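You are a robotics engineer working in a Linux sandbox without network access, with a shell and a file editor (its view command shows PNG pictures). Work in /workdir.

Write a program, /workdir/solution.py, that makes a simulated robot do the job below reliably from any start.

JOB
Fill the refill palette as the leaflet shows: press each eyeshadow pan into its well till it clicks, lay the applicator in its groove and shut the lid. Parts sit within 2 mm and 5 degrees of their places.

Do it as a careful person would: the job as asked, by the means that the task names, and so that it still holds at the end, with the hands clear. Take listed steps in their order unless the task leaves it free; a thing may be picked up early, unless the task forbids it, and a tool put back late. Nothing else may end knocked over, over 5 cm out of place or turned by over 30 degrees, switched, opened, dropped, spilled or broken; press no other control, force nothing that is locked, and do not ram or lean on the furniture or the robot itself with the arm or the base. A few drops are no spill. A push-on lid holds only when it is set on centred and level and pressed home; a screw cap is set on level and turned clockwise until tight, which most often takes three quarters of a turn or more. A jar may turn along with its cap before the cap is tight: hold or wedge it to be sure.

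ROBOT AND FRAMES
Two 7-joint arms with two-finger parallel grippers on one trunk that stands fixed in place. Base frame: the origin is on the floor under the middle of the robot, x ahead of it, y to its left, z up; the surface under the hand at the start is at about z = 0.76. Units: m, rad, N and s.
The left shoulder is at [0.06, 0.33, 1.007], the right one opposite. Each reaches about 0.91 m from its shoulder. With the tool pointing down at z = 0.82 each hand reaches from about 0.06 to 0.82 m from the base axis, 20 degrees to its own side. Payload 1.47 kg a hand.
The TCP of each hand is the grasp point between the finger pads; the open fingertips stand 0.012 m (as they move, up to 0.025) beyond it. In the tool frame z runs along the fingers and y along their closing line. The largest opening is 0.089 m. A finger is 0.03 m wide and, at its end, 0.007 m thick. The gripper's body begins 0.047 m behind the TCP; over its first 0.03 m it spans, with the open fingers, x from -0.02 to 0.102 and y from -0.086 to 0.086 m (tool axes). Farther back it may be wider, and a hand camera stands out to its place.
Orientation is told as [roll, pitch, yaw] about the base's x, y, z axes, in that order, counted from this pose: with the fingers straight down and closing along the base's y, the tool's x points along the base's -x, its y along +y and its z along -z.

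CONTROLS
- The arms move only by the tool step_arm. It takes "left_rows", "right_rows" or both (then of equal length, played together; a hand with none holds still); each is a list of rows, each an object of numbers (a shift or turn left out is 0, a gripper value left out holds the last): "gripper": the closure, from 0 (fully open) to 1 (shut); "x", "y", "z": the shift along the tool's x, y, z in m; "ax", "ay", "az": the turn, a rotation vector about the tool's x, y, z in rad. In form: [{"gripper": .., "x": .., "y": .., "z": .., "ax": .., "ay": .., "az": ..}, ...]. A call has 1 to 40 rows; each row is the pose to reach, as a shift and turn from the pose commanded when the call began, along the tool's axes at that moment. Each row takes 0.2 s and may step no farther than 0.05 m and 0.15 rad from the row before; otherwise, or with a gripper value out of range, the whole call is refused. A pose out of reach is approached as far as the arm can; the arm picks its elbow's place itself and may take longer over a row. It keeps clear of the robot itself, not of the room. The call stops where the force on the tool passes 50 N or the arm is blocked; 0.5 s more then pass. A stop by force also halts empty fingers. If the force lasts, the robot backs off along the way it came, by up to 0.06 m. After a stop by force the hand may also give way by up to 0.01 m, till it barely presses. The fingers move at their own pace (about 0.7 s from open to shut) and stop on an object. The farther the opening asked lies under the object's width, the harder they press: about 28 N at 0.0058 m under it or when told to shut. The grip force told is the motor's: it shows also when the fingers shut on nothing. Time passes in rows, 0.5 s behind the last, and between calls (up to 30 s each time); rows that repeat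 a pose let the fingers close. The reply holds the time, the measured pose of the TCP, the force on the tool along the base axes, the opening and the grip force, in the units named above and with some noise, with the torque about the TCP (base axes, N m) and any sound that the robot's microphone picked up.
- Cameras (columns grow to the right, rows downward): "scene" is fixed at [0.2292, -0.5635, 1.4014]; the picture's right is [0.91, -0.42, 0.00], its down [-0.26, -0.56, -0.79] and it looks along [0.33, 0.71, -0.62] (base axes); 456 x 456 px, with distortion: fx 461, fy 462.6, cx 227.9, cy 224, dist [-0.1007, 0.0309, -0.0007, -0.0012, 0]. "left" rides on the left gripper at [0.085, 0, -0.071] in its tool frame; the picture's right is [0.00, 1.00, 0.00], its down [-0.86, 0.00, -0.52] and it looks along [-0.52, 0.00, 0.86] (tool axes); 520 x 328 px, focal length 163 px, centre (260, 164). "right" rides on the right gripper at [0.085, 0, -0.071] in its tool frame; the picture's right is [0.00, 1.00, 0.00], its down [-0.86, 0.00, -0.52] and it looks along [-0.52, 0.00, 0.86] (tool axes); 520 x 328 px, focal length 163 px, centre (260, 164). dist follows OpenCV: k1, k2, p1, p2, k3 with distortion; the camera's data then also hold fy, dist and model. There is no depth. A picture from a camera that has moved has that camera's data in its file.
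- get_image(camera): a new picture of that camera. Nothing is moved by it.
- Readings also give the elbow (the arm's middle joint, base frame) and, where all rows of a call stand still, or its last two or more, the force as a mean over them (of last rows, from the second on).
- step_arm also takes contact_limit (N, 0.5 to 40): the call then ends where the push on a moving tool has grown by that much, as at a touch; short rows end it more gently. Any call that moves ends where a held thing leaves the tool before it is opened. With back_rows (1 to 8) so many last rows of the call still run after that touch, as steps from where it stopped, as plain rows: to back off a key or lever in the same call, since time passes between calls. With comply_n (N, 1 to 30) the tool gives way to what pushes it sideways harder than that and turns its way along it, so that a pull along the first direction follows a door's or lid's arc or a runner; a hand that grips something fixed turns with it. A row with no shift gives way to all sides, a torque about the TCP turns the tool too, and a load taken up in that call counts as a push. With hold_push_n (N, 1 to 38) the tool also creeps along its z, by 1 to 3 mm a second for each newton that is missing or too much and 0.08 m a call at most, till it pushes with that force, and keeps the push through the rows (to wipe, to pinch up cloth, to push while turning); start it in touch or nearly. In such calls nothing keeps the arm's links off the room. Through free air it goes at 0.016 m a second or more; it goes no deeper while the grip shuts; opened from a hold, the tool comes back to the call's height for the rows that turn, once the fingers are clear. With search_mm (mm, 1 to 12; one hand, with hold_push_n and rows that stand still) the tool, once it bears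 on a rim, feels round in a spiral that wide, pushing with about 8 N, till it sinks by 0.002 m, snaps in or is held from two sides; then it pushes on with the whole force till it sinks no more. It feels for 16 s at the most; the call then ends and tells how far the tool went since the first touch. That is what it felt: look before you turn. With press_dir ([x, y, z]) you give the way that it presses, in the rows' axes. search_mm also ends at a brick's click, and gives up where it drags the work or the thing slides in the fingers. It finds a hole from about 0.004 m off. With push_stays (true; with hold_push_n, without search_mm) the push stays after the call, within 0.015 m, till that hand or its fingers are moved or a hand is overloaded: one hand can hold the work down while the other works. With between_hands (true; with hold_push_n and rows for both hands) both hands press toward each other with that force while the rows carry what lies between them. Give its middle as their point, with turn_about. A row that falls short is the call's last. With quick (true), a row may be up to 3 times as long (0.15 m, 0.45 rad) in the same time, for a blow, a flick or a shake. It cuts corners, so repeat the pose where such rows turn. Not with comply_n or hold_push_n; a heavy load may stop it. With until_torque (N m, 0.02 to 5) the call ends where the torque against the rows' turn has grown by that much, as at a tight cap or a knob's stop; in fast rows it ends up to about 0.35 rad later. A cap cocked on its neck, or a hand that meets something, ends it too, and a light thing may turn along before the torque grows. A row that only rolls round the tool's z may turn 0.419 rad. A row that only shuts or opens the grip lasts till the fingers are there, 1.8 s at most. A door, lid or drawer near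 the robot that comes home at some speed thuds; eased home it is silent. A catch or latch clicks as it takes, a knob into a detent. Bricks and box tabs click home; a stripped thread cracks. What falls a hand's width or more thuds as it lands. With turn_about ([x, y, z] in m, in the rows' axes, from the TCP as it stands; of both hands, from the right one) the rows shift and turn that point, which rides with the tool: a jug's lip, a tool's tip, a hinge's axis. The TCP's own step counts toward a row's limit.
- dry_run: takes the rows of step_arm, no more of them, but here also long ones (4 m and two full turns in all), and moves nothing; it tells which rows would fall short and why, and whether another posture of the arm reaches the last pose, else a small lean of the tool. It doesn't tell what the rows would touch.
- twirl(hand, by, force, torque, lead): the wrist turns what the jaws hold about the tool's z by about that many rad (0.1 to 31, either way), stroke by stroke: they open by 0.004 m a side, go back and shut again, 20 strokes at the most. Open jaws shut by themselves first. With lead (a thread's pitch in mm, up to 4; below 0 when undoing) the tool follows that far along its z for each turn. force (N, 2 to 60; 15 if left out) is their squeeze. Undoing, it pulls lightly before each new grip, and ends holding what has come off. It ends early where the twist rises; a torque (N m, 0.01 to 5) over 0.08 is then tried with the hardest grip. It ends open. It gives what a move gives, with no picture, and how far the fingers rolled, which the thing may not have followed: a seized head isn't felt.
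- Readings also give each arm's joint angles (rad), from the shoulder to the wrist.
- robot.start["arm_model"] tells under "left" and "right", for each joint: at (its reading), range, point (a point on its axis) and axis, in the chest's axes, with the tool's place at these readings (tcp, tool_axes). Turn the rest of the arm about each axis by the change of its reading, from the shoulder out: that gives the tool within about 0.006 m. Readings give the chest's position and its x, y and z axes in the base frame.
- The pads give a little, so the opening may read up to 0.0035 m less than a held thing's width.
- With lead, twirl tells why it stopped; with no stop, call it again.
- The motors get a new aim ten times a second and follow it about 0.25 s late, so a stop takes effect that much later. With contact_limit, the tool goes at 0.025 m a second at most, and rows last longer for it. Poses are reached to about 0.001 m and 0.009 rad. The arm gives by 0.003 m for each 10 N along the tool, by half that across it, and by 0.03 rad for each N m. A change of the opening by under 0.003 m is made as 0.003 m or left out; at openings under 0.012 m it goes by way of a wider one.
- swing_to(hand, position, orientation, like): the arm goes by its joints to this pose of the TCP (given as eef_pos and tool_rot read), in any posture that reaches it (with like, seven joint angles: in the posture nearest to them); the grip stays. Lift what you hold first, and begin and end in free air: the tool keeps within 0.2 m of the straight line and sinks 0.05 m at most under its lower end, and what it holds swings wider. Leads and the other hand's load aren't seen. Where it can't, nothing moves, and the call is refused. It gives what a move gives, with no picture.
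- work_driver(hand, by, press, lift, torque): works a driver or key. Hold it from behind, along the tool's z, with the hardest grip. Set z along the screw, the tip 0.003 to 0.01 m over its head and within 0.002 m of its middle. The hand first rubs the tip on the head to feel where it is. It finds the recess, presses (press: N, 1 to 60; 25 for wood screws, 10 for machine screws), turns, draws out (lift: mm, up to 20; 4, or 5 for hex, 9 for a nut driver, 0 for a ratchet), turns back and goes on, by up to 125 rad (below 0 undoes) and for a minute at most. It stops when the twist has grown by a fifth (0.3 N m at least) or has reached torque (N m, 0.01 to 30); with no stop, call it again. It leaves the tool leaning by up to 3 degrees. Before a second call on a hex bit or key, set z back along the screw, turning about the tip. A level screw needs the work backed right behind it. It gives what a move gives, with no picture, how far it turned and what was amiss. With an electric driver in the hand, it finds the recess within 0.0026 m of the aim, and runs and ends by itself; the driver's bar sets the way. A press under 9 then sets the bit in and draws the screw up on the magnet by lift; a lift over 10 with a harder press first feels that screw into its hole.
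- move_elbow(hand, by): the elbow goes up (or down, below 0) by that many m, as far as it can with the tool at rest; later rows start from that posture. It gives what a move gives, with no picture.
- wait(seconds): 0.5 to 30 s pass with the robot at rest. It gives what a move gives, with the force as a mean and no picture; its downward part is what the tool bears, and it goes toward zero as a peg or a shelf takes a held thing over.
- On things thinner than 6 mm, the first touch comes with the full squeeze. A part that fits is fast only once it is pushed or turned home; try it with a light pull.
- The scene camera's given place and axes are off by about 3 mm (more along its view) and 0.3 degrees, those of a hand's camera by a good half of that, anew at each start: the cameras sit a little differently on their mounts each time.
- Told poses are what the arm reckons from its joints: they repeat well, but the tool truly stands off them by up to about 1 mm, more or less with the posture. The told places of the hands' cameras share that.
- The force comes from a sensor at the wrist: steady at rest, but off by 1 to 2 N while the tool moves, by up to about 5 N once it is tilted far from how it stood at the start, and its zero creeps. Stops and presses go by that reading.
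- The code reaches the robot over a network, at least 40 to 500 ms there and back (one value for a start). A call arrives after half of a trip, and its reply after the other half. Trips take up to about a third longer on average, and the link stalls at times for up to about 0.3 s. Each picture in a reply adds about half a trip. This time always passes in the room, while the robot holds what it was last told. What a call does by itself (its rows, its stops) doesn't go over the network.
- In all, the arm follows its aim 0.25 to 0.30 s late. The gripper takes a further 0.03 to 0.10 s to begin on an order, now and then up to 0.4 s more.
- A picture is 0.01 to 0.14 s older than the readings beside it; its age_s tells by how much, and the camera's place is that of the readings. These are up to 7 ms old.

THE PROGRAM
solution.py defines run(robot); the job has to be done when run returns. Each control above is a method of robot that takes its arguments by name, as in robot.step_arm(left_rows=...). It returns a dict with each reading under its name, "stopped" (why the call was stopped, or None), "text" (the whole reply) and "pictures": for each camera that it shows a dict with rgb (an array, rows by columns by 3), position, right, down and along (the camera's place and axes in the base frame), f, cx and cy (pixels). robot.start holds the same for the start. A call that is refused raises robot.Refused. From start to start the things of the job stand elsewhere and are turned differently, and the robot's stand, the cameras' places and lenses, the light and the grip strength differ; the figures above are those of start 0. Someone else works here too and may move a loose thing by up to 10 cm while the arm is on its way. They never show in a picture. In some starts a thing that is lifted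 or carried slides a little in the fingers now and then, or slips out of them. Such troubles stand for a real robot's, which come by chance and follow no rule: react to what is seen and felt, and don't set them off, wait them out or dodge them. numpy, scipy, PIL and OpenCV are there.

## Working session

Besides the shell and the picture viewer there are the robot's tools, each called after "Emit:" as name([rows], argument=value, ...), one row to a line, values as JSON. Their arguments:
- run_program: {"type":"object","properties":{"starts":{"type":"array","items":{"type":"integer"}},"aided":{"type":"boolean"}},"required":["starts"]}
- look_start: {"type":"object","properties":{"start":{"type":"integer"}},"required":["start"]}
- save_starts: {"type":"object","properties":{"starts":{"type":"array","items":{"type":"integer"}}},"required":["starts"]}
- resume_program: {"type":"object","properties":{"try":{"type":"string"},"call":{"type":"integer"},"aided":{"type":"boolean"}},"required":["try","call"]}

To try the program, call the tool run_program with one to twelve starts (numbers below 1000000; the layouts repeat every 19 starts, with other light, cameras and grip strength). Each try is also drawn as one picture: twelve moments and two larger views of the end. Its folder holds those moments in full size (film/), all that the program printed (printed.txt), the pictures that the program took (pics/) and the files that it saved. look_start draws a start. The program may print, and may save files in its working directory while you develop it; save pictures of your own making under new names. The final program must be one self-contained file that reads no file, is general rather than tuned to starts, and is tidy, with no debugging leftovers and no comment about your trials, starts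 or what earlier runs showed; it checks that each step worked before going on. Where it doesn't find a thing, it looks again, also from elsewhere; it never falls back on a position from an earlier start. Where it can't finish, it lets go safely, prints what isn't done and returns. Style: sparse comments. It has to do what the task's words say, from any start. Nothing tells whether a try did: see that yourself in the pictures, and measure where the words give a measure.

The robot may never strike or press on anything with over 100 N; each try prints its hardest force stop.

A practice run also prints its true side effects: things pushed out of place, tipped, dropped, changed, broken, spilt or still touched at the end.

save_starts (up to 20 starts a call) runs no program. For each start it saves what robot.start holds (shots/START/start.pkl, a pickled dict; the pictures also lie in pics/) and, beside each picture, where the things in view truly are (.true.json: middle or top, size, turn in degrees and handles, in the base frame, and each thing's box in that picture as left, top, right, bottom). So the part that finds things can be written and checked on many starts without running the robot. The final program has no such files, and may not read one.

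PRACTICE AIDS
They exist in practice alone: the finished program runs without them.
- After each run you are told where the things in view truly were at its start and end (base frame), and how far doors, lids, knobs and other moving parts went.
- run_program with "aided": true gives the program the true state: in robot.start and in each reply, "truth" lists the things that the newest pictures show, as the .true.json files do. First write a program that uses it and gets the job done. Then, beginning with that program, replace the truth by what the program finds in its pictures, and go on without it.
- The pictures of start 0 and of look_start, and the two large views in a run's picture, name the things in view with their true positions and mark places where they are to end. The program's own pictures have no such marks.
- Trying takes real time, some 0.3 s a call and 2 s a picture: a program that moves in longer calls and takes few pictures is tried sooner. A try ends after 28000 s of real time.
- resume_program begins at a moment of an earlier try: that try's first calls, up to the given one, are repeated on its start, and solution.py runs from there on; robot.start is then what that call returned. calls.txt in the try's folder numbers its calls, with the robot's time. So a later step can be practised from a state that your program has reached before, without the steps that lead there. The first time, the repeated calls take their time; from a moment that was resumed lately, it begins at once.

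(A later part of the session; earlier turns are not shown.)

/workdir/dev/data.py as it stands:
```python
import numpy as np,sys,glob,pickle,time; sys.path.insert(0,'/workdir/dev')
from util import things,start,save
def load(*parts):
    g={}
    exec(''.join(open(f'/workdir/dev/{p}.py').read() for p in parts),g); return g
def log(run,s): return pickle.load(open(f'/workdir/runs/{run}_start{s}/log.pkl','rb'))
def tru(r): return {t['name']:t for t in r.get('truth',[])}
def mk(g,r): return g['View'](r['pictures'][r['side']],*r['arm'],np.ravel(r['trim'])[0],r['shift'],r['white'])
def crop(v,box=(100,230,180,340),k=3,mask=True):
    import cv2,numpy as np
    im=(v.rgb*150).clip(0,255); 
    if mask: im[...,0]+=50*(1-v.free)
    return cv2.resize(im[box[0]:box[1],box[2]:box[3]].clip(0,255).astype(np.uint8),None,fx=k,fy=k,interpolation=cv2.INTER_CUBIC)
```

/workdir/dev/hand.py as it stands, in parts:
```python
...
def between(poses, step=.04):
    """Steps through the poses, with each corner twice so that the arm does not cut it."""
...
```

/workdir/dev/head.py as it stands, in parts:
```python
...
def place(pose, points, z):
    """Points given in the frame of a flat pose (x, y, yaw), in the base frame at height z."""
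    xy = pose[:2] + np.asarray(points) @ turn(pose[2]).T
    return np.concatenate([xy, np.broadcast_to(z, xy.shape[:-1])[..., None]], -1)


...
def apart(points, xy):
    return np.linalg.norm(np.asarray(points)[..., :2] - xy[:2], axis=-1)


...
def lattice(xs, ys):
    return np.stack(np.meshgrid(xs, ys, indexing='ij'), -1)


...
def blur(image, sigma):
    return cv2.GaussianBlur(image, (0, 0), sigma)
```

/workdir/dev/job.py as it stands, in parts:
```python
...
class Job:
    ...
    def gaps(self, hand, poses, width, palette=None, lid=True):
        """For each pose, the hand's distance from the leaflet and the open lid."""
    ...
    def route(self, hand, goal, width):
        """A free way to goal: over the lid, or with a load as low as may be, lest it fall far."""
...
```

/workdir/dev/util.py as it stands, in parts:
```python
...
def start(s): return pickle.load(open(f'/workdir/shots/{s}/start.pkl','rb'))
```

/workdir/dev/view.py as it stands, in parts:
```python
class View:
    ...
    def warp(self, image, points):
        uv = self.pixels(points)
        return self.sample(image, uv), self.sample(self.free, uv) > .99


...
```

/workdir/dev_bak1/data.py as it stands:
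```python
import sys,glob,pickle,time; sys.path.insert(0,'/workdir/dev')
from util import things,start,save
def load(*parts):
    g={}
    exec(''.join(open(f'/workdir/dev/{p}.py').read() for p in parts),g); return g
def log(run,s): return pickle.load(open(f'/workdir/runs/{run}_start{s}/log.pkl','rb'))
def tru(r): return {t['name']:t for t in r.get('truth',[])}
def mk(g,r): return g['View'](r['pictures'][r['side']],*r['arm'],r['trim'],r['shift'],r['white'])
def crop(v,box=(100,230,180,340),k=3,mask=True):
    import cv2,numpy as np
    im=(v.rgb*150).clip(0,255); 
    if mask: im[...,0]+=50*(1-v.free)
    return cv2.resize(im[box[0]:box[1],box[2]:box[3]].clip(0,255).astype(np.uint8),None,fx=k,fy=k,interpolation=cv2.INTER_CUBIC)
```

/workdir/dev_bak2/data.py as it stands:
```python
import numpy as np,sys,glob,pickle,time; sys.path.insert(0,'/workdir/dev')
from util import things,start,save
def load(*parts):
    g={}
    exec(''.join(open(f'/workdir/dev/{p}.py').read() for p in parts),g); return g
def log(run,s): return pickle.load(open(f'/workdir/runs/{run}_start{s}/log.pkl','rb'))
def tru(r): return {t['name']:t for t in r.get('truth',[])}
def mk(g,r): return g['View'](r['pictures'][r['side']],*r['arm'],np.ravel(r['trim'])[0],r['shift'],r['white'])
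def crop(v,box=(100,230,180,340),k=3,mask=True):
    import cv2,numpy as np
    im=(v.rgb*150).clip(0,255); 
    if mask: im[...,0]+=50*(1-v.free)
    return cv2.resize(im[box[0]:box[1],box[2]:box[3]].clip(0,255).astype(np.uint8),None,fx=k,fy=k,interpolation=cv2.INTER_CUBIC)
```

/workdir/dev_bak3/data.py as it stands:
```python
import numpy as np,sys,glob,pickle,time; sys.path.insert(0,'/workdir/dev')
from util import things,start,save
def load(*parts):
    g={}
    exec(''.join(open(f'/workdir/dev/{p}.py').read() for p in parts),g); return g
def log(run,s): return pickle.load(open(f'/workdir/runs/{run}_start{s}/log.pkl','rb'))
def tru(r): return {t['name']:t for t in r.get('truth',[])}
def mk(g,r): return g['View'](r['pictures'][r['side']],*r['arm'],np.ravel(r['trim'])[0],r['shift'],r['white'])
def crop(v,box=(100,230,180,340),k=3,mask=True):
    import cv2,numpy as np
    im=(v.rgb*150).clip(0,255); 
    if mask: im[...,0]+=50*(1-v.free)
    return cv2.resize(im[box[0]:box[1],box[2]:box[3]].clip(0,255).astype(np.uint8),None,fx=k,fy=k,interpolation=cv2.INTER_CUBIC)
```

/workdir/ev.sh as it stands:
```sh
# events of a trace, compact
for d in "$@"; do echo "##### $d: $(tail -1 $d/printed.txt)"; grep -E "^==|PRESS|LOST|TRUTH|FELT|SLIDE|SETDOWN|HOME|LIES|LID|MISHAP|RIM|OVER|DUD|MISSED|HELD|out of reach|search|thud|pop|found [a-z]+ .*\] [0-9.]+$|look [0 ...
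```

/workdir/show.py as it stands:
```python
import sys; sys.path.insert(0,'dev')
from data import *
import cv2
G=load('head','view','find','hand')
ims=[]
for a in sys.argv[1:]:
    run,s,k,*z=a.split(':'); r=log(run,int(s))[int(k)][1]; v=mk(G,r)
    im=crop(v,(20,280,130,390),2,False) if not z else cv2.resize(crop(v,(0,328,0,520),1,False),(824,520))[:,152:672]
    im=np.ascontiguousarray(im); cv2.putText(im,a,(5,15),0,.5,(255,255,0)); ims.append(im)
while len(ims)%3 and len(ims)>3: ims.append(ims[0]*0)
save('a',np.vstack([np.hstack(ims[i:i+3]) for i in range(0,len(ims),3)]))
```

Emit:
run_program(starts=[55,56,42], aided=true)

```text
start 55: the program ran to its end; ended at 2814 s after 976 calls; force stops 0; side effects: none; picture: runs/020_start55/film.png
truly, at the start (base frame, m): refill palette middle [0.55, 0.063, 0.765], turned -158.0 degrees; eyeshadow applicator middle [0.525, 0.264, 0.775], turned -76.0 degrees; cream eyeshadow pan middle [0.606, -0.141, 0.77], turned -89.0 degrees; yellow eyeshadow pan middle [0.563, 0.304, 0.77], turned -65.0 degrees; orange eyeshadow pan middle [0.55, -0.169, 0.77], turned -96.0 degrees; red eyeshadow pan middle [0.609, 0.341, 0.77], turned -86.0 degrees; pink eyeshadow pan middle [0.603, -0.196, 0.77], turned -82.0 degrees; green eyeshadow pan middle [0.608, -0.086, 0.77], turned -96.0 degrees; teal eyeshadow pan middle [0.622, 0.288, 0.77], turned -79.0 degrees; blue eyeshadow pan middle [0.553, -0.109, 0.77], turned -103.0 degrees; purple eyeshadow pan middle [0.577, 0.246, 0.77], turned -86.0 degrees; brown eyeshadow pan middle [0.636, 0.235, 0.77], turned -72.0 degrees; right refill tray middle [0.558, -0.139, 0.765], turned -93.0 degrees; stopwatch lanyard middle [0.533, -0.339, 0.763]; refill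 palette lid middle [0.58, -0.011, 0.823], turned to 105.0 degrees (shut 0.0, open 105.0); knotted lanyard hank middle [0.568, -0.332, 0.767], turned -98.0 degrees
truly, at the end (base frame, m): refill palette middle [0.552, 0.058, 0.765], turned -157.0 degrees; eyeshadow applicator middle [0.541, 0.023, 0.784], turned -157.0 degrees; cream eyeshadow pan middle [0.633, 0.057, 0.773], turned 113.0 degrees; yellow eyeshadow pan middle [0.599, 0.042, 0.773], turned -67.0 degrees; orange eyeshadow pan middle [0.565, 0.028, 0.773], turned -157.0 degrees; red eyeshadow pan middle [0.531, 0.014, 0.773], turned 113.0 degrees; pink eyeshadow pan middle [0.496, -0.001, 0.773], turned 23.0 degrees; green eyeshadow pan middle [0.617, 0.094, 0.773], turned -157.0 degrees; teal eyeshadow pan middle [0.583, 0.079, 0.773], turned -157.0 degrees; blue eyeshadow pan middle [0.549, 0.065, 0.773], turned -67.0 degrees; purple eyeshadow pan middle [0.515, 0.051, 0.773], turned -67.0 degrees; brown eyeshadow pan middle [0.481, 0.036, 0.773], turned -157.0 degrees; stopwatch lanyard middle [0.524, -0.41, 0.762]; stopwatch lanyard middle [0.529, -0.402, 0.763]; whistle middle [0.539, -0.366, 0.769], turned -100.0 degrees; stopwatch lanyard middle [0.533, -0.339, 0.763]
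truly, parts that move: refill palette lid turns from 0 (shut) to 105 (open) degrees: 105 at the start, 100.9 to 105 on the way, 105 at the end
Stopped: the applicator could not be put in. Not done: applicator, lid.

start 56: the program ran to its end; ended at 733 s after 297 calls; force stops 0; side effects: none; picture: runs/020_start56/film.png
truly, at the start (base frame, m): refill palette middle [0.513, 0.052, 0.765], turned -161.0 degrees; eyeshadow applicator middle [0.531, 0.266, 0.775], turned -93.0 degrees; cream eyeshadow pan middle [0.597, -0.183, 0.77], turned -92.0 degrees; yellow eyeshadow pan middle [0.578, 0.293, 0.77], turned -83.0 degrees; orange eyeshadow pan middle [0.54, -0.207, 0.77], turned -99.0 degrees; red eyeshadow pan middle [0.633, 0.315, 0.77], turned -104.0 degrees; pink eyeshadow pan middle [0.592, -0.237, 0.77], turned -85.0 degrees; green eyeshadow pan middle [0.603, -0.128, 0.77], turned -99.0 degrees; teal eyeshadow pan middle [0.63, 0.26, 0.77], turned -97.0 degrees; blue eyeshadow pan middle [0.546, -0.147, 0.77], turned -106.0 degrees; purple eyeshadow pan middle [0.575, 0.233, 0.77], turned -104.0 degrees; brown eyeshadow pan middle [0.627, 0.205, 0.77], turned -90.0 degrees; little powder bowl middle [0.56, 0.51, 0.776], turned -90.0 degrees; refill palette lid middle [0.539, -0.023, 0.823], turned to 105.0 degrees (shut 0.0, open 105.0); right refill tray middle [0.549, -0.178, 0.765], turned -96.0 degrees; makeup sponge middle [0.7, 0.5, 0.777]
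truly, at the end (base frame, m): refill palette middle [0.515, 0.052, 0.765], turned -161.0 degrees; cream eyeshadow pan middle [0.596, 0.046, 0.773], turned 109.0 degrees; yellow eyeshadow pan middle [0.561, 0.034, 0.773], turned 109.0 degrees; pink eyeshadow pan middle [0.603, -0.239, 0.77], turned -86.0 degrees; green eyeshadow pan middle [0.615, -0.13, 0.77], turned -99.0 degrees; blue eyeshadow pan middle [0.559, -0.149, 0.77], turned -106.0 degrees; stopwatch lanyard middle [0.524, -0.41, 0.762]; stopwatch lanyard middle [0.529, -0.402, 0.763]; whistle middle [0.539, -0.366, 0.769], turned -100.0 degrees; stopwatch lanyard middle [0.533, -0.339, 0.763]; stopwatch lanyard middle [0.537, -0.343, 0.762]; stopwatch middle [0.572, -0.417, 0.769], turned -94.0 degrees; little powder bowl middle [0.56, 0.51, 0.776], turned -90.0 degrees; knotted lanyard hank middle [0.568, -0.332, 0.767], turned -98.0 degrees; left refill tray middle [0.583, 0.263, 0.765], turned -93.0 degrees; right refill tray middle [0.563, -0.179, 0.765], turned -96.0 degrees
truly, parts that move: refill palette lid turns from 0 (shut) to 105 (open) degrees: 105 at the start, 105 to 105 on the way, 105 at the end
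Stopped: the orange pan could not be put in. Not done: orange pan, red pan, pink pan, green pan, teal pan, blue pan, purple pan, brown pan, applicator, lid.

start 42: the program ran to its end; ended at 1566 s after 731 calls; force stops 0; side effects: none; picture: runs/020_start42/film.png
truly, at the start (base frame, m): refill palette middle [0.699, 0.065, 0.765], turned -20.0 degrees; eyeshadow applicator middle [0.654, 0.277, 0.775], turned -88.0 degrees; cream eyeshadow pan middle [0.756, -0.199, 0.77], turned -85.0 degrees; yellow eyeshadow pan middle [0.699, 0.308, 0.77], turned -78.0 degrees; orange eyeshadow pan middle [0.703, -0.23, 0.77], turned -92.0 degrees; red eyeshadow pan middle [0.752, 0.335, 0.77], turned -99.0 degrees; pink eyeshadow pan middle [0.757, -0.254, 0.77], turned -78.0 degrees; green eyeshadow pan middle [0.755, -0.144, 0.77], turned -92.0 degrees; teal eyeshadow pan middle [0.754, 0.28, 0.77], turned -92.0 degrees; blue eyeshadow pan middle [0.701, -0.17, 0.77], turned -99.0 degrees; purple eyeshadow pan middle [0.701, 0.248, 0.77], turned -99.0 degrees; brown eyeshadow pan middle [0.755, 0.225, 0.77], turned -85.0 degrees; right refill tray middle [0.708, -0.2, 0.765], turned -89.0 degrees; stopwatch lanyard middle [0.683, -0.339, 0.763]; whistle middle [0.689, -0.366, 0.769], turned -100.0 degrees; knotted lanyard hank middle [0.718, -0.332, 0.767], turned -98.0 degrees
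truly, at the end (base frame, m): refill palette middle [0.741, 0.012, 0.765], turned -16.0 degrees; eyeshadow applicator middle [0.496, 0.201, 0.764], turned 90.0 degrees; cream eyeshadow pan middle [0.679, 0.063, 0.773], turned -105.0 degrees; yellow eyeshadow pan middle [0.714, 0.053, 0.773], turned -106.0 degrees; orange eyeshadow pan middle [0.75, 0.043, 0.773], turned -16.0 degrees; red eyeshadow pan middle [0.785, 0.033, 0.773], turned -105.0 degrees; pink eyeshadow pan middle [0.821, 0.023, 0.773], turned -105.0 degrees; green eyeshadow pan middle [0.668, 0.025, 0.773], turned -106.0 degrees; teal eyeshadow pan middle [0.703, 0.015, 0.773], turned 74.0 degrees; blue eyeshadow pan middle [0.739, 0.005, 0.773], turned 164.0 degrees; purple eyeshadow pan middle [0.775, -0.005, 0.773], turned -106.0 degrees; brown eyeshadow pan middle [0.81, -0.015, 0.773], turned -106.0 degrees; stopwatch lanyard middle [0.674, -0.41, 0.762]; stopwatch lanyard middle [0.679, -0.403, 0.763]; whistle middle [0.689, -0.366, 0.769], turned -100.0 degrees; stopwatch lanyard middle [0.683, -0.339, 0.763]
truly, parts that move: refill palette lid turns from 0 (shut) to 105 (open) degrees: 105 at the start, -0 to 105 on the way, -0 at the end
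Stopped: the palette was not found. Not done: applicator, lid.
```

```bash
cd /workdir && cat > ev2.sh <<'E'
# only the key events
sh ev.sh "$@" | sed -E 's/ (above|over)#([0-9]+) / #\2 /g; s/ OVER \[[^]]*\]//g; s/ e \[[^]]*\]( [0-9.]+)?//g; s/ T-[a-z]+\[[^]]*\] -?[0-9.]+ ([0-9]+)/ t\1/g; s/SETDOWN [0-9.]+ (.)[a-z]+ (.)[a-z]+/SD\1\2/g; s/FELT ([0-9.]+) \[[0-9.]+,([0-9.]+)\]/F\1(\2)/g; s/RIM (-?[0-9.]+) [0-9.]+ /R\1\//g; s/TRUTH eyeshadow applicator \[[^]]*\] ->/A/g; s/search#/s/g; s/MISHAP //; s/PRESS (.)[a-z]+ /P\1/g; s/ HELD/ H/g'
E
sh ev2.sh runs/020_* | cut -c1-700
```

```text
##### runs/020_start42: Stopped: the palette was not found. Not done: applicator, lid.
 cream SLIDE [-150. 0.] PAL [0.549,0.064,0.765] -20.0 0 #8 H rim LOST s10 t180 #11 F772.5(0.773) R1.06/180 H SDTF t103 t12 #15 t0 F772.7(0.773) R0.18/0 #16 H Pr-0.1 snap 
 yellow #20 H wells LOST s22 t0 #23 F782.9(0.784) H SDFF #25 t0 F772.4(0.773) R0.27/0 #26 H Pl-0.0 snap 
 orange #30 H fling LOST s32 t0 #33 F772.8(0.773) R-0.05/0 #34 MISSED 3.1 #35 t0 F772.7(0.773) R-0.03/0 #36 MISSED 3.0 #37 t0 F772.6(0.773) R0.05/0 #38 MISSED 3.8 #39 F772.7(0.773) R-0.08/0 #40 t0 DUD s41 t0 #42 F772.7(0.773) R0.05/0 #43 H Pr0.1 snap 
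 red #47 H behind LOST s49 t0 #50 F772.3(0.773) H SDFF #52 t0 F772.4(0.773) R0.2/0 #53 H Pl-0.5 snap 
 pink #57 H flip SDTF t77 t167 LOST s61 t180 #62 F772.7(0.773) R1.18/180 H SDTF t103 t13 #66 t0 F772.7(0.773) R0.24/0 #67 H Pr-0.1 snap 
 green #71 H side SDFF t77 LOST s74 #75 F787.7(0.788) H SDFT t16 #78 t0 F772.8(0.773) R-0.11/0 #79 H Pr-0.0 snap 
 teal #83 H edge LOST s85 t180 #86 F772.8(0.773) R0.98/180 H SDTF t103 t13 #90 t0 F772.8(0.773) R0.03/0 #91 H Pr0.1 snap 
 blue #95 H wells LOST s97 t30 #98 F791.8(0.795) H SDFT t0 #101 F772.2(0.773) R0.35/0 #102 H Pl-0.2 snap 
 purple #106 H fling LOST s108 t0 #109 F772.4(0.773) R0.36/0 #110 H Pl-0.3 snap 
 brown #114 H blind SDTF t77 #118 t180 F772.3(0.773) R-0.07/180 #119 H <search_mm> Pl-0.3 [] SDTF t103 t13 #124 t0 F773.2(0.773) R-0.65/0 #125 #126 H Pl-0.3 snap t0 SLIDE [125.4 0.6] PAL [0.659,0.069,0.765] -22.0 0 
 applicator #132 H wells LOST s134 PAL [0.741,0.012,0.765] -16.0 0 A [0.668,0.058,0.798] 158.0 16 s135 s136 #137 #138 #139 F791.8(0.805) #140 H SDFF
##### runs/020_start55: Stopped: the applicator could not be put in. Not done: applicator, lid.
 cream #6 DUD s7 #8 F776.9(0.777) R0.3/0 #9 H flip SDTF t77 t168 LOST s13 t180 #14 F772.8(0.773) R1.11/180 H SDTF t102 t13 #18 t0 F772.7(0.773) R0.13/0 #19 H Pr0.0 snap 
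 yellow #23 H side SDFF t77 LOST s26 #27 F787.6(0.788) H SDFT t13 #30 t0 F772.6(0.773) R0.12/0 #31 H Pl0.3 snap 
 orange #35 H edge LOST s37 t0 #38 F772.6(0.773) R-0.01/0 #39 H Pr2.4 snap 
 red #43 H wells LOST s45 t0 #46 F783.7(0.784) H SDFF #48 t0 F772.6(0.773) R0.08/0 #49 H Pl-0.1 snap 
 pink #53 H fling LOST s55 t0 #56 F772.8(0.773) H SDFF #58 t0 F772.9(0.773) R0.18/0 #59 H Pr0.1 snap 
 green #63 H blind SDTF t77 t167 #67 t180 F772.9(0.773) R0.93/180 #68 DUD s69 s70 #71 F772.7(0.773) R0.9/180 #72 H <search_mm> Pr-1.8 [] SDTF t102 t13 #77 t0 F772.8(0.773) R-0.25/0 #78 H Pr0.3 snap 
 teal #82 H rim LOST s84 t0 #85 F772.6(0.773) R0.11/0 #86 H LOST s88 t0 #89 F772.8(0.773) R0.15/0 #90 H Pl-0.0 snap 
 blue #94 H wells LOST s96 t0 #97 F791.7(0.792) H SDFF #99 t0 F772.7(0.773) R0.16/0 #100 H Pl2.7 snap 
 purple #104 H fling LOST s106 t180 #107 F772.8(0.773) R0.87/180 H SDTF t102 t16 #111 t0 F772.4(0.773) R0.2/0 #112 H Pl0.1 snap 
 brown #116 H behind LOST s118 t0 #119 F780.1(0.78) H LOST s122 t0 #123 F772.6(0.773) R-0.75/0 #124 #125 H <search_mm> Pl0.3 snap t0 
 applicator #129 H wells LOST s131 PAL [0.552,0.058,0.765] -157.0 0 A [0.541,0.023,0.784] -157.0 0 s132 s133 s134 DUD s135 s136 s137 s138 s139 DUD s140 s141 s142 s143 s144 s145 DUD s146 s147 DUD s148 s149 s150 s151 s152 s153 s154 DUD s155 s156 s157 s158 s159 s160 s161 #162 DUD s163 s164 s165 s166 s167 s168 s169 #170 DUD s171 s172 s173 s174 s175 #176 DUD s177 s178 s179 s180 s181 #182 DUD s183 s184 s185 s186 s187 #188 DUD s189 s190 s191 s192 s193 s194 #195 DUD s196 s197 s198 s199 s200 s201 s202 #203 DUD s204 s205 s206 s207 s208 s209 s210 DUD s211 s212 s213 s214 s215 s216 DUD s217 s218 s219 s220 s221 s222 s223 DUD s224 s225 s226 s227 s228 s229 #230 DUD s231 s232 s233 s234 #235 #236 F771.1(0.788
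##### runs/020_start56: Stopped: the orange pan could not be put in. Not done: orange pan, red pan, pink pan, green pan, teal pan, blue pan, purple pan, brown pan, applicator, lid.
 cream #6 H rim LOST s8 t180 #9 F772.7(0.773) R1.34/180 H SDTF t103 t12 #13 t0 F772.9(0.773) R0.1/0 #14 H Pr0.1 snap 
 yellow #18 H wells LOST s20 t0 #21 F784.1(0.784) H SDFF #23 t0 F772.7(0.773) R0.1/0 #24 H Pl0.0 snap 
 orange #28 H fling LOST s30 t0 #31 F772.6(0.773) R-0.05/0 #32 MISSED 3.1 #33 F772.5(0.773) R-0.01/0 #34 MISSED 3.2 #35 F772.8(0.773) R-0.04/0 #36 MISSED 3.6 #37 t0 F772.8(0.773) R-0.05/0 #38 MISSED 3.7 #39 F772.8(0.773) R-0.04/0 #40 MISSED 3.0 #41 F772.5(0.773) R-0.02/0 #42 MISSED 2.9 #43 t0 t0 t0 t0 TRUTH right refill tray [0.552,-0.178,0.765] -> [0.562,-0.179,0.765] -96.0 0 F772.7(0.773) R-0.09/0 #44 MISSED 3.6 #45 F772.6(0.773) R-0.01/0 #46 MISSED 3.3 #47 t0 F772.7(0.773) R-0.07/0 #48 MISSED 2.8 #49 F772.5(0.773) R-0.01/0 #50 MISSED 3.1 #51 F772.6(0.773) R-0.05/0 #52 MISSED 3.7 #53 F772.7(0.773) R-0.02/0 #54 MISSED 3.6
```

```bash
cd /workdir && python show.py 020:55:131 020:42:134 020:56:32 && f=runs/020_start56/trace.txt; n=$(grep -n "look 32 above" $f | cut -d: -f1); sed -n "$((n)),$((n+7))p" $f | cut -c1-130; n=$(grep -n "look 34 above" $f | cut -d: -f1); sed -n "$((n)),$((n+7))p" $f | cut -c1-130;  f=runs/020_start55/trace.txt; grep -A1 "look 6 above\|look 68 above" $f; grep -A2 "look 13[1-4] search" $f | grep found
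```

```text
  look 32 above orange side -1.6
  found orange [ 455.  -172.4   71.1] err [ 3.  -1.4  0.1] 0.64
    r t342.6 n4 [ 454.6 -172.3  780.3] y-18.8 l-0.1 j[0.2 0.1 0.2]-2.40 f[0.3 0.8 0.3] w38.0  
    r t344.3 n5 [ 455.1 -172.9  770.1] y-18.8 l-0.1 j[0.2 0.2 0.2]-2.39 f[-0.6  0.4  1.5] w38.0 {'contact_limit': 3} stopped in ro
    r t345.5 n1 [ 455.1 -172.8  772.1] y-18.8 l-0.0 j[0.2 0.2 0.2]-2.39 f[-0.5  0.1  5.7] w0.0  
    r t347.6 n3 [ 455.  -172.8  772.1] y-18.8 l-0.1 j[0.2 0.2 0.2]-2.39 f[0.3 0.9 0.3] w38.0  
  MISSED orange 3.1
    r t349.0 n4 [ 454.6 -173.1  790.8] y-18.8 l-0.1 j[0.1 0.1 0.2]-2.40 f[0.  0.9 0. ] w38.0  
  look 34 above orange side -1.6
  found orange [ 455.  -167.2   71.3] err [2.  1.8 0.3] 0.71
    r t380.1 n4 [ 455.4 -167.5  779.5] y-289.0 l0.4 j[-0.   0.2  0.4]2.37 f[0.3 0.8 0.5] w38.0  
    r t381.7 n5 [ 455.8 -167.9  770.2] y-288.9 l0.3 j[-0.   0.2  0.4]2.38 f[-0.2  0.9  1.5] w38.0 {'contact_limit': 3} stopped in 
    r t383.2 n1 [ 456.3 -167.8  772.1] y-289.0 l0.2 j[-0.   0.2  0.4]2.38 f[-1.   1.   5.3] w0.0  
    r t385.2 n3 [ 456.3 -168.   772.2] y-289.0 l0.3 j[-0.   0.2  0.4]2.38 f[0.1 0.6 0.3] w38.0  
  MISSED orange 3.2
    r t386.7 n4 [ 455.7 -167.4  791.1] y-289.0 l0.3 j[-0.   0.1  0.4]2.35 f[-0.4  0.9 -0.2] w38.0  
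  look 6 above cream side 1.1
  found cream [ 596.6 -140.9    1.4] err [-9.4  0.1  0.4] 0.17
--
  look 68 above green side 1.9
  found green [ 347.7 -195.8   -0.5] err [-0.3  1.2  1.5] 0.12
  found applicator [545.4 -43.1 172. ] err [  4.4 -66.1 -31. ] 0.26921242
```

View /workdir/v/a.png

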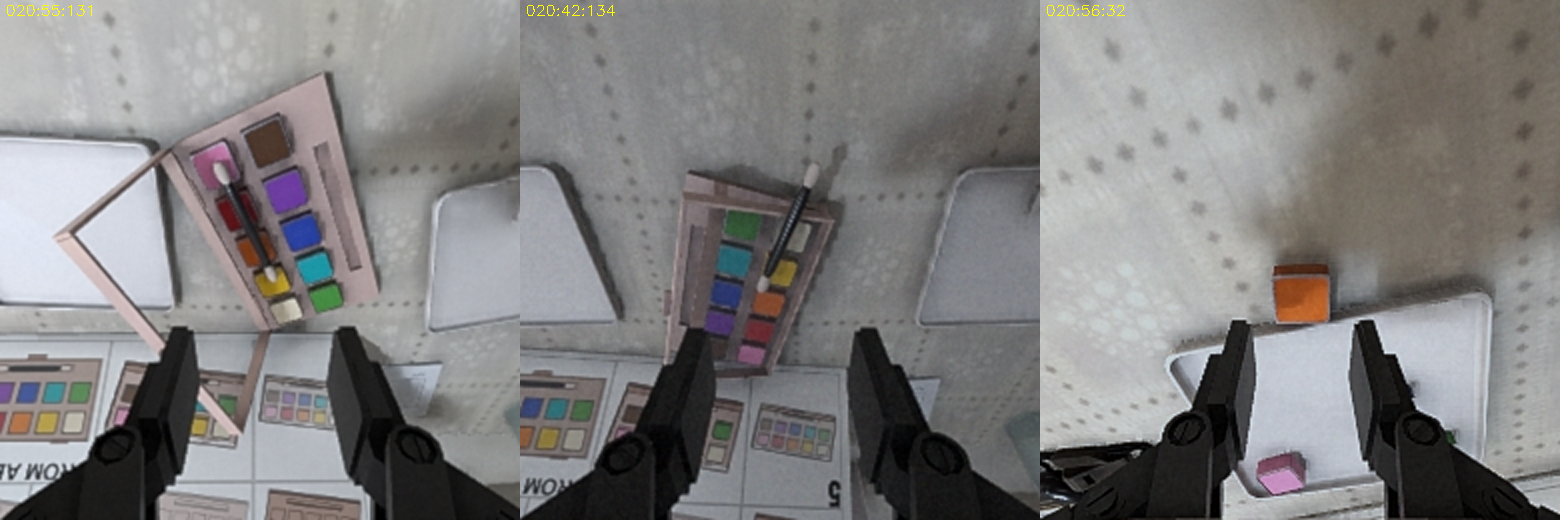

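```bash
cd /workdir && f=runs/020_start42/trace.txt; n=$(grep -n "look 133 gripped" $f | cut -d: -f1); sed -n "$((n-12)),$((n+14))p" $f | cut -c1-200; ls runs/020_start42 runs/020_start42/film | head -30
```

```text
    l t1466.4 n4 [641.7  19.3 796.3] y-201.5 l0.1 j[0.2 0.8 0.4]-0.28 f[-0.5  0.   0. ] w12.0  
  look 131 slid side -0.7
  TRUTH refill palette [0.534, 0.069, 0.765] -> [0.659, 0.069, 0.765] -22.0 0 
  TRUTH refill palette lid [0.564, 0.143, 0.823] -> [0.688, 0.143, 0.823] None None 105.0
  found palette [659.8  68.2 338.6] err [ 0.8 -0.8  0.6] 666 364 0.97 -3.2
== applicator
    l t1472.3 n25 [652.5 278.  812.3] y-88.0 l-0.1 j[0.1 0.6 0. ]-1.71 f[-0.4 -0.1  0.4] w24.0  
  look 132 above applicator side -0.7
  found applicator [653.6 277.7  91.8] err [-0.4  0.7 -0.2] 0.37
    l t1474.0 n4 [653.9 277.4 786.6] y-88.0 l-0.1 j[0.1 0.6 0. ]-1.71 f[-0.5 -0.2  0.4] w24.0  
    l t1475.6 n5 [654.3 277.9 774.5] y-88.5 l0.1 j[0.1 0.6 0. ]-1.70 f[-0.4 -0.1  0.5] w24.0 {'contact_limit': 3} 
    l t1476.7 n1 [654.3 277.9 774.6] y-88.5 l0.1 j[0.1 0.6 0. ]-1.70 f[-0.4 -0.1  0.7] w8.4  
  look 133 gripped applicator side -0.7
  HELD applicator [-0.2 -0.  -5.2]
  MISHAP wells
    l t1478.2 n4 [654.1 277.4 800.3] y-88.5 l-0.1 j[0.1 0.6 0. ]-1.70 f[-0.6  0.1  0.3] w8.4  
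  ROUTE 0.83 2
    l t1486.4 n34 [652.2  67.4 830.4] y-201.1 l0.1 j[0.1 0.8 0.4]-0.22 f[-0.5  0.   0.6] w8.0  
    l t1488.0 n5 [668.4  55.5 799.6] y-201.5 l-0.3 j[0.2 0.9 0.4]-0.22 f[-0.4  0.2  0.8] w8.0  
    l t1489.5 n3 [668.3  55.4 799.7] y-201.5 l-0.3 j[0.2 0.9 0.4]-0.22 f[-0.5 -0.1  0.6] w11.6  
  LOST applicator
    l t1495.7 n28 [648.1  55.1 929.8] y-360.0 l5.6 j[-0.1  0.7  0.9]2.38 f[-0.3  0.   0.4] w49.6  
  look 134 search applicator side -0.7
  TRUTH refill palette [0.659, 0.069, 0.765] -> [0.741, 0.012, 0.765] -16.0 0 
  TRUTH eyeshadow applicator [0.654, 0.277, 0.776] -> [0.668, 0.058, 0.798] 158.0 16 
  TRUTH refill palette lid [0.688, 0.143, 0.823] -> [0.742, 0.017, 0.796] None None 16.0
    l t1501.0 n3 [680.6   0.6 929.7] y-359.9 l5.7 j[0.2 1.  0.8]2.41 f[ 0.  -0.2  0.2] w49.6  
runs/020_start42:
calls.txt
film
film.png
log.pkl
pics
printed.txt
solution.py
trace.txt

runs/020_start42/film:
00_0s.png
01_63s.png
02_103s.png
03_178s.png
04_246s.png
05_379s.png
06_531s.png
07_780s.png
08_913s.png
09_1126s.png
10_1320s.png
11_1566s.png
```

```bash
cd /workdir && cat > t11.py <<'E'
import sys; sys.path.insert(0,'dev')
from data import *
G=load('head','dbg','view','find','hand','job')
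globals().update({k:v for k,v in G.items() if not k.startswith('__') and k not in('log',)})
class R: pass
L=log('020',42); r=R(); r.start=start(4); j=Job(r); q=L[133][1]
j.palette=q['pal']; j.leaflet=q['leaflet']; h=j.hands[0]
h.pose=np.r_[.6541,.2774,.8,np.radians(-88.5),0]; h.joints[6]=1.70; h.load=1
goal=np.r_[.6684,.0555,.8,np.radians(-201.5),0]
way=j.route(h,goal,.008); print(np.array(way)*[1000,1000,1000,57.3,1])
P=np.array(between([h.pose]+way,.022))
print('gap old',j.gaps(h,P,.008)*1000)
new=np.r_[.741,.012,np.radians(-16)]
print('gap new',j.gaps(h,P,.008,new)*1000)
G['hand_balls']=lambda w: np.array([(x,0,.025,.005) for x in np.linspace(-.05,.05,9)])
print('appl old',j.gaps(h,P,.008)*1000); print('appl new',j.gaps(h,P,.008,new)*1000)
E
python t11.py; grep -n "" runs/020_start42/calls.txt | sed -n '/ 147[0-9]\.\| 148[0-9]\./p' | cut -c1-150 | head
```

```text
[[ 654.1  277.4  830.   -88.5    0. ]
 [ 583.3  270.1  830.  -201.5    0. ]
 [ 539.5  158.4  830.  -201.5    0. ]
 [ 668.4   55.5  830.  -201.5    0. ]
 [ 668.4   55.5  800.  -201.5    0. ]]
gap old [59.3 67.4 69.6 69.6 70.2 69.4 69.  65.9 62.6 58.8 54.  49.4 45.  41.2 38.5 37.  37.  38.4 41.  44.8 44.8 35.7 28.6 24.9 23.4 28.6 35.8 35.8 23.4 19.2 23.9 29.5 35.2 40.1 44.1 48.4 48.4 39.1 32.5
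 32.5]
gap new [ 96.5 105.  114.5 114.5 115.8 118.2 117.8 112.3 107.6 103.6 100.7  99.1  98.8 100.  102.5 106.4 111.4 112.4 101.7  91.9  91.9  76.2  62.3  51.3  44.4  41.6  42.8  42.8  33.1  30.   33.5  38.4  26.4
  16.2  16.8  23.9  23.9  17.4   5.8   5.8]
appl old [63.  59.1 55.2 55.2 51.3 48.  45.5 43.9 44.8 48.1 53.4 60.  67.3 74.2 78.9 81.4 81.6 79.3 74.8 68.1 68.1 48.8 29.5 10.2 -8.   6.5 25.8 25.8 31.7 37.5 43.4 49.2 55.1 61.  66.8 72.7 72.7 68.8 64.9
 64.9]
appl new [107.4 103.9 100.3 100.3 102.3 105.9 110.9 117.1 124.2 131.9 140.1 148.3 153.7 155.7 154.3 149.4 143.8 138.4 133.6 129.5 129.5 115.2 102.5  92.1  84.6  80.8  81.3  81.3  62.3  43.7  27.7  19.5  24.
  30.3  35.7  41.8  41.8  38.   34.2  34.2]
683:683 1472.3 s step_arm
684:684 1472.3 s get_image
685:685 1474.0 s step_arm
686:686 1475.6 s step_arm
687:687 1476.7 s step_arm
688:688 1476.7 s get_image
689:689 1478.2 s step_arm
690:690 1486.4 s step_arm
691:691 1488.0 s step_arm
692:692 1489.5 s step_arm
```

```bash
cd /workdir && cat > t12.py <<'E'
import sys,time,glob,os; sys.path.insert(0,'dev')
from data import *
G=load('head','view','find','hand')
globals().update({k:v for k,v in G.items() if not k.startswith('__') and k not in('log',)})
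D=[]
def add(run,s,ks):
    L=log(run,s)
    for k in ks(L):
        tag,r=L[k]; t=tru(r).get('eyeshadow applicator')
        if t: D.append((f'{run}:{s}:{k}',tag,r,t))
add('020',55,lambda L:[131,132,133,134,136,140,141,143]); add('020',42,lambda L:[134,135,136,137]); add('019',53,lambda L:[139,140,141])
for run,s in (('016',45),('016',52),('016',54),('015',42),('015',43),('015',47),('015',48),('014',41)):
    add(run,s,lambda L:[k for k,(tag,r) in enumerate(L) if tag=='above applicator' or k==2]+[k+1 for k,(tag,r) in enumerate(L) if tag=='hover' and 'load' in r and r['load'] is not None and len(r['filled'])==10][-1:])
def match(view, centre, radius, z, weigh, var):
    cells = lattice(*[np.arange(-radius - .06, radius + .06, .0015)] * 2)
    value = view.rgb.max(2) if var&1 else view.gray
    shade = value + 4 * (view.rgb[..., 0] - view.rgb[..., 1] - .02).clip(0, .06)
    T=F=0; fp=None
    for yaw in np.radians(np.arange(0, 180, 4)):
        points = place(np.r_[centre, yaw], cells, z)
        gray, seen = view.warp(value, points)
        handle = cv2.dilate(cv2.blur(np.where(seen, view.warp(shade, points)[0], .3), (3, 9)), np.ones((37, 1)))
        gray[~seen] = .7
        beside = cv2.erode(cv2.blur(gray, (3, 25 if var&2 else 15)), np.ones((23 if var&2 else 33, 1)))
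        beside = np.minimum(np.roll(beside, 7, 1), np.roll(beside, -7, 1))
        if var&4: gray=view.warp(view.rgb.min(2),points)[0]; gray[~seen]=.7
        spot = cv2.blur(gray, (3, 5))
        tips = np.minimum(np.roll(spot, 30, 0), np.roll(spot, -30, 0))
        score = np.sqrt((1 - (handle + .1) / (beside + .1)).clip(0) * (1 - (handle + .1) / (tips + .1)).clip(0))
        score *= (np.linalg.norm(cells, axis=2) < radius) * seen
        yield score*weigh(points),points
for n,tag,r,t in D:
    v=mk(G,r); out=[]; c=np.array(t['centre']); close=not tag.startswith(('search','survey'))
    foot,axes=r.get('leaflet') or log(*[f(x) for f,x in zip((str,int),n.split(':'))])[5][1].get('leaflet') or (np.array([2,0,0]),np.eye(3))
    def weigh(p):
        d=(p-foot)@axes; return (d[...,2]<-.01)|(abs(d[...,0])>.24)
    for var in (0,1,3,5,7):
        T=F=0
        for s,p in match(v,c[:2],.05 if close else .16,c[2] if close else .775,weigh,var):
            near=apart(p,c)<.022; T=max(T,(s*near).max()); F=max(F,(s*~near).max())
        out.append(f'{T:.2f}/{F:.2f}')
    print(n,tag[:6],c[2],*out)
E
python t12.py
```

```text
020:55:131 search 0.784 0.00/0.34 0.29/0.34 0.30/0.34 0.29/0.32 0.30/0.33
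020:55:132 search 0.784 0.00/0.30 0.26/0.23 0.28/0.23 0.24/0.20 0.25/0.21
020:55:133 search 0.784 0.00/0.34 0.30/0.34 0.31/0.35 0.27/0.33 0.29/0.33
020:55:134 search 0.784 0.00/0.21 0.14/0.19 0.19/0.19 0.00/0.18 0.07/0.18
020:55:136 search 0.784 0.00/0.33 0.28/0.33 0.30/0.34 0.26/0.32 0.28/0.32
020:55:140 search 0.784 0.00/0.21 0.28/0.22 0.35/0.22 0.27/0.17 0.34/0.17
020:55:141 search 0.784 0.00/0.33 0.31/0.33 0.33/0.33 0.29/0.32 0.31/0.32
020:55:143 search 0.784 0.00/0.17 0.07/0.15 0.13/0.15 0.00/0.15 0.04/0.15
020:42:134 search 0.798 0.33/0.28 0.33/0.28 0.35/0.28 0.32/0.27 0.34/0.28
020:42:135 search 0.798 0.27/0.27 0.31/0.27 0.36/0.27 0.19/0.25 0.27/0.25
020:42:136 search 0.798 0.25/0.23 0.23/0.23 0.28/0.23 0.22/0.23 0.25/0.23
020:42:137 above  0.798 0.49/0.12 0.50/0.14 0.54/0.24 0.48/0.12 0.52/0.21
019:53:139 search 0.764 0.52/0.10 0.50/0.08 0.51/0.12 0.50/0.06 0.50/0.11
019:53:140 above  0.764 0.59/0.04 0.59/0.04 0.60/0.05 0.58/0.04 0.59/0.04
019:53:141 above  0.764 0.56/0.00 0.56/0.00 0.57/0.00 0.56/0.00 0.56/0.00
016:45:2 survey 0.775 0.48/0.26 0.48/0.25 0.49/0.26 0.47/0.23 0.48/0.25
016:45:52 above  0.775 0.56/0.08 0.55/0.10 0.58/0.12 0.54/0.10 0.57/0.11
016:45:55 hover 0.77 0.55/0.06 0.54/0.04 0.55/0.09 0.54/0.04 0.55/0.09
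016:52:2 survey 0.775 0.54/0.19 0.55/0.18 0.56/0.18 0.54/0.16 0.55/0.16
016:52:50 above  0.775 0.34/0.02 0.33/0.00 0.36/0.09 0.31/0.00 0.34/0.09
016:52:53 hover 0.77 0.29/0.00 0.28/0.04 0.31/0.13 0.23/0.00 0.26/0.07
016:54:2 survey 0.775 0.49/0.17 0.48/0.17 0.48/0.20 0.47/0.16 0.48/0.19
016:54:46 above  0.775 0.57/0.11 0.57/0.08 0.58/0.10 0.56/0.08 0.56/0.09
016:54:49 hover 0.77 0.55/0.21 0.55/0.19 0.56/0.21 0.53/0.18 0.55/0.20
015:42:2 survey 0.775 0.54/0.19 0.53/0.18 0.54/0.19 0.53/0.17 0.53/0.18
015:42:74 above  0.775 0.47/0.08 0.46/0.08 0.48/0.11 0.44/0.07 0.47/0.10
015:42:75 above  0.775 0.41/0.11 0.39/0.11 0.41/0.12 0.38/0.10 0.40/0.12
015:42:78 laid 0.77 0.57/0.09 0.57/0.08 0.58/0.12 0.56/0.07 0.57/0.12
015:43:2 survey 0.775 0.56/0.15 0.56/0.15 0.57/0.19 0.55/0.14 0.56/0.19
015:43:60 above  0.775 0.46/0.06 0.45/0.05 0.47/0.15 0.44/0.05 0.46/0.13
015:43:61 above  0.775 0.30/0.22 0.29/0.22 0.34/0.24 0.28/0.21 0.32/0.23
015:43:62 above  0.775 0.43/0.22 0.42/0.19 0.44/0.22 0.42/0.19 0.44/0.22
015:43:63 above  0.775 0.38/0.17 0.37/0.17 0.41/0.17 0.36/0.16 0.38/0.16
015:43:64 above  0.775 0.46/0.07 0.46/0.06 0.48/0.11 0.45/0.05 0.47/0.10
015:43:65 above  0.775 0.33/0.17 0.33/0.18 0.36/0.20 0.32/0.17 0.34/0.19
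015:43:66 above  0.775 0.51/0.18 0.50/0.17 0.52/0.18 0.49/0.14 0.51/0.15
015:43:67 above  0.775 0.51/0.21 0.51/0.20 0.53/0.23 0.49/0.19 0.51/0.23
015:43:68 above  0.775 0.46/0.05 0.46/0.05 0.48/0.06 0.45/0.03 0.47/0.05
015:43:69 above  0.775 0.35/0.14 0.32/0.16 0.36/0.18 0.31/0.15 0.35/0.16
015:43:72 laid 0.77 0.38/0.12 0.38/0.13 0.41/0.18 0.34/0.11 0.38/0.15
015:47:2 survey 0.775 0.55/0.16 0.55/0.17 0.56/0.17 0.55/0.15 0.56/0.15
015:47:60 above  0.775 0.57/0.11 0.57/0.11 0.57/0.13 0.57/0.11 0.57/0.12
015:47:61 above  0.775 0.61/0.03 0.62/0.01 0.62/0.07 0.60/0.00 0.60/0.06
015:47:64 laid 0.77 0.53/0.12 0.53/0.14 0.54/0.24 0.52/0.10 0.53/0.10
015:48:2 survey 0.775 0.52/0.29 0.52/0.28 0.54/0.28 0.51/0.27 0.53/0.27
015:48:60 above  0.775 0.43/0.04 0.42/0.00 0.44/0.02 0.41/0.00 0.43/0.00
015:48:61 above  0.775 0.39/0.00 0.38/0.00 0.40/0.05 0.36/0.00 0.37/0.05
015:48:62 above  0.775 0.63/0.08 0.63/0.09 0.63/0.10 0.63/0.07 0.63/0.08
015:48:63 above  0.775 0.62/0.25 0.61/0.27 0.62/0.30 0.60/0.25 0.62/0.28
015:48:66 laid 0.77 0.51/0.20 0.51/0.19 0.52/0.24 0.49/0.19 0.50/0.20
014:41:2 survey 0.775 0.52/0.25 0.52/0.23 0.53/0.27 0.51/0.23 0.52/0.26
014:41:60 above  0.775 0.62/0.20 0.62/0.19 0.63/0.19 0.61/0.19 0.62/0.19
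014:41:61 above  0.775 0.61/0.18 0.61/0.17 0.62/0.17 0.60/0.17 0.60/0.17
014:41:64 laid 0.77 0.62/0.13 0.61/0.12 0.62/0.29 0.59/0.11 0.61/0.14
```

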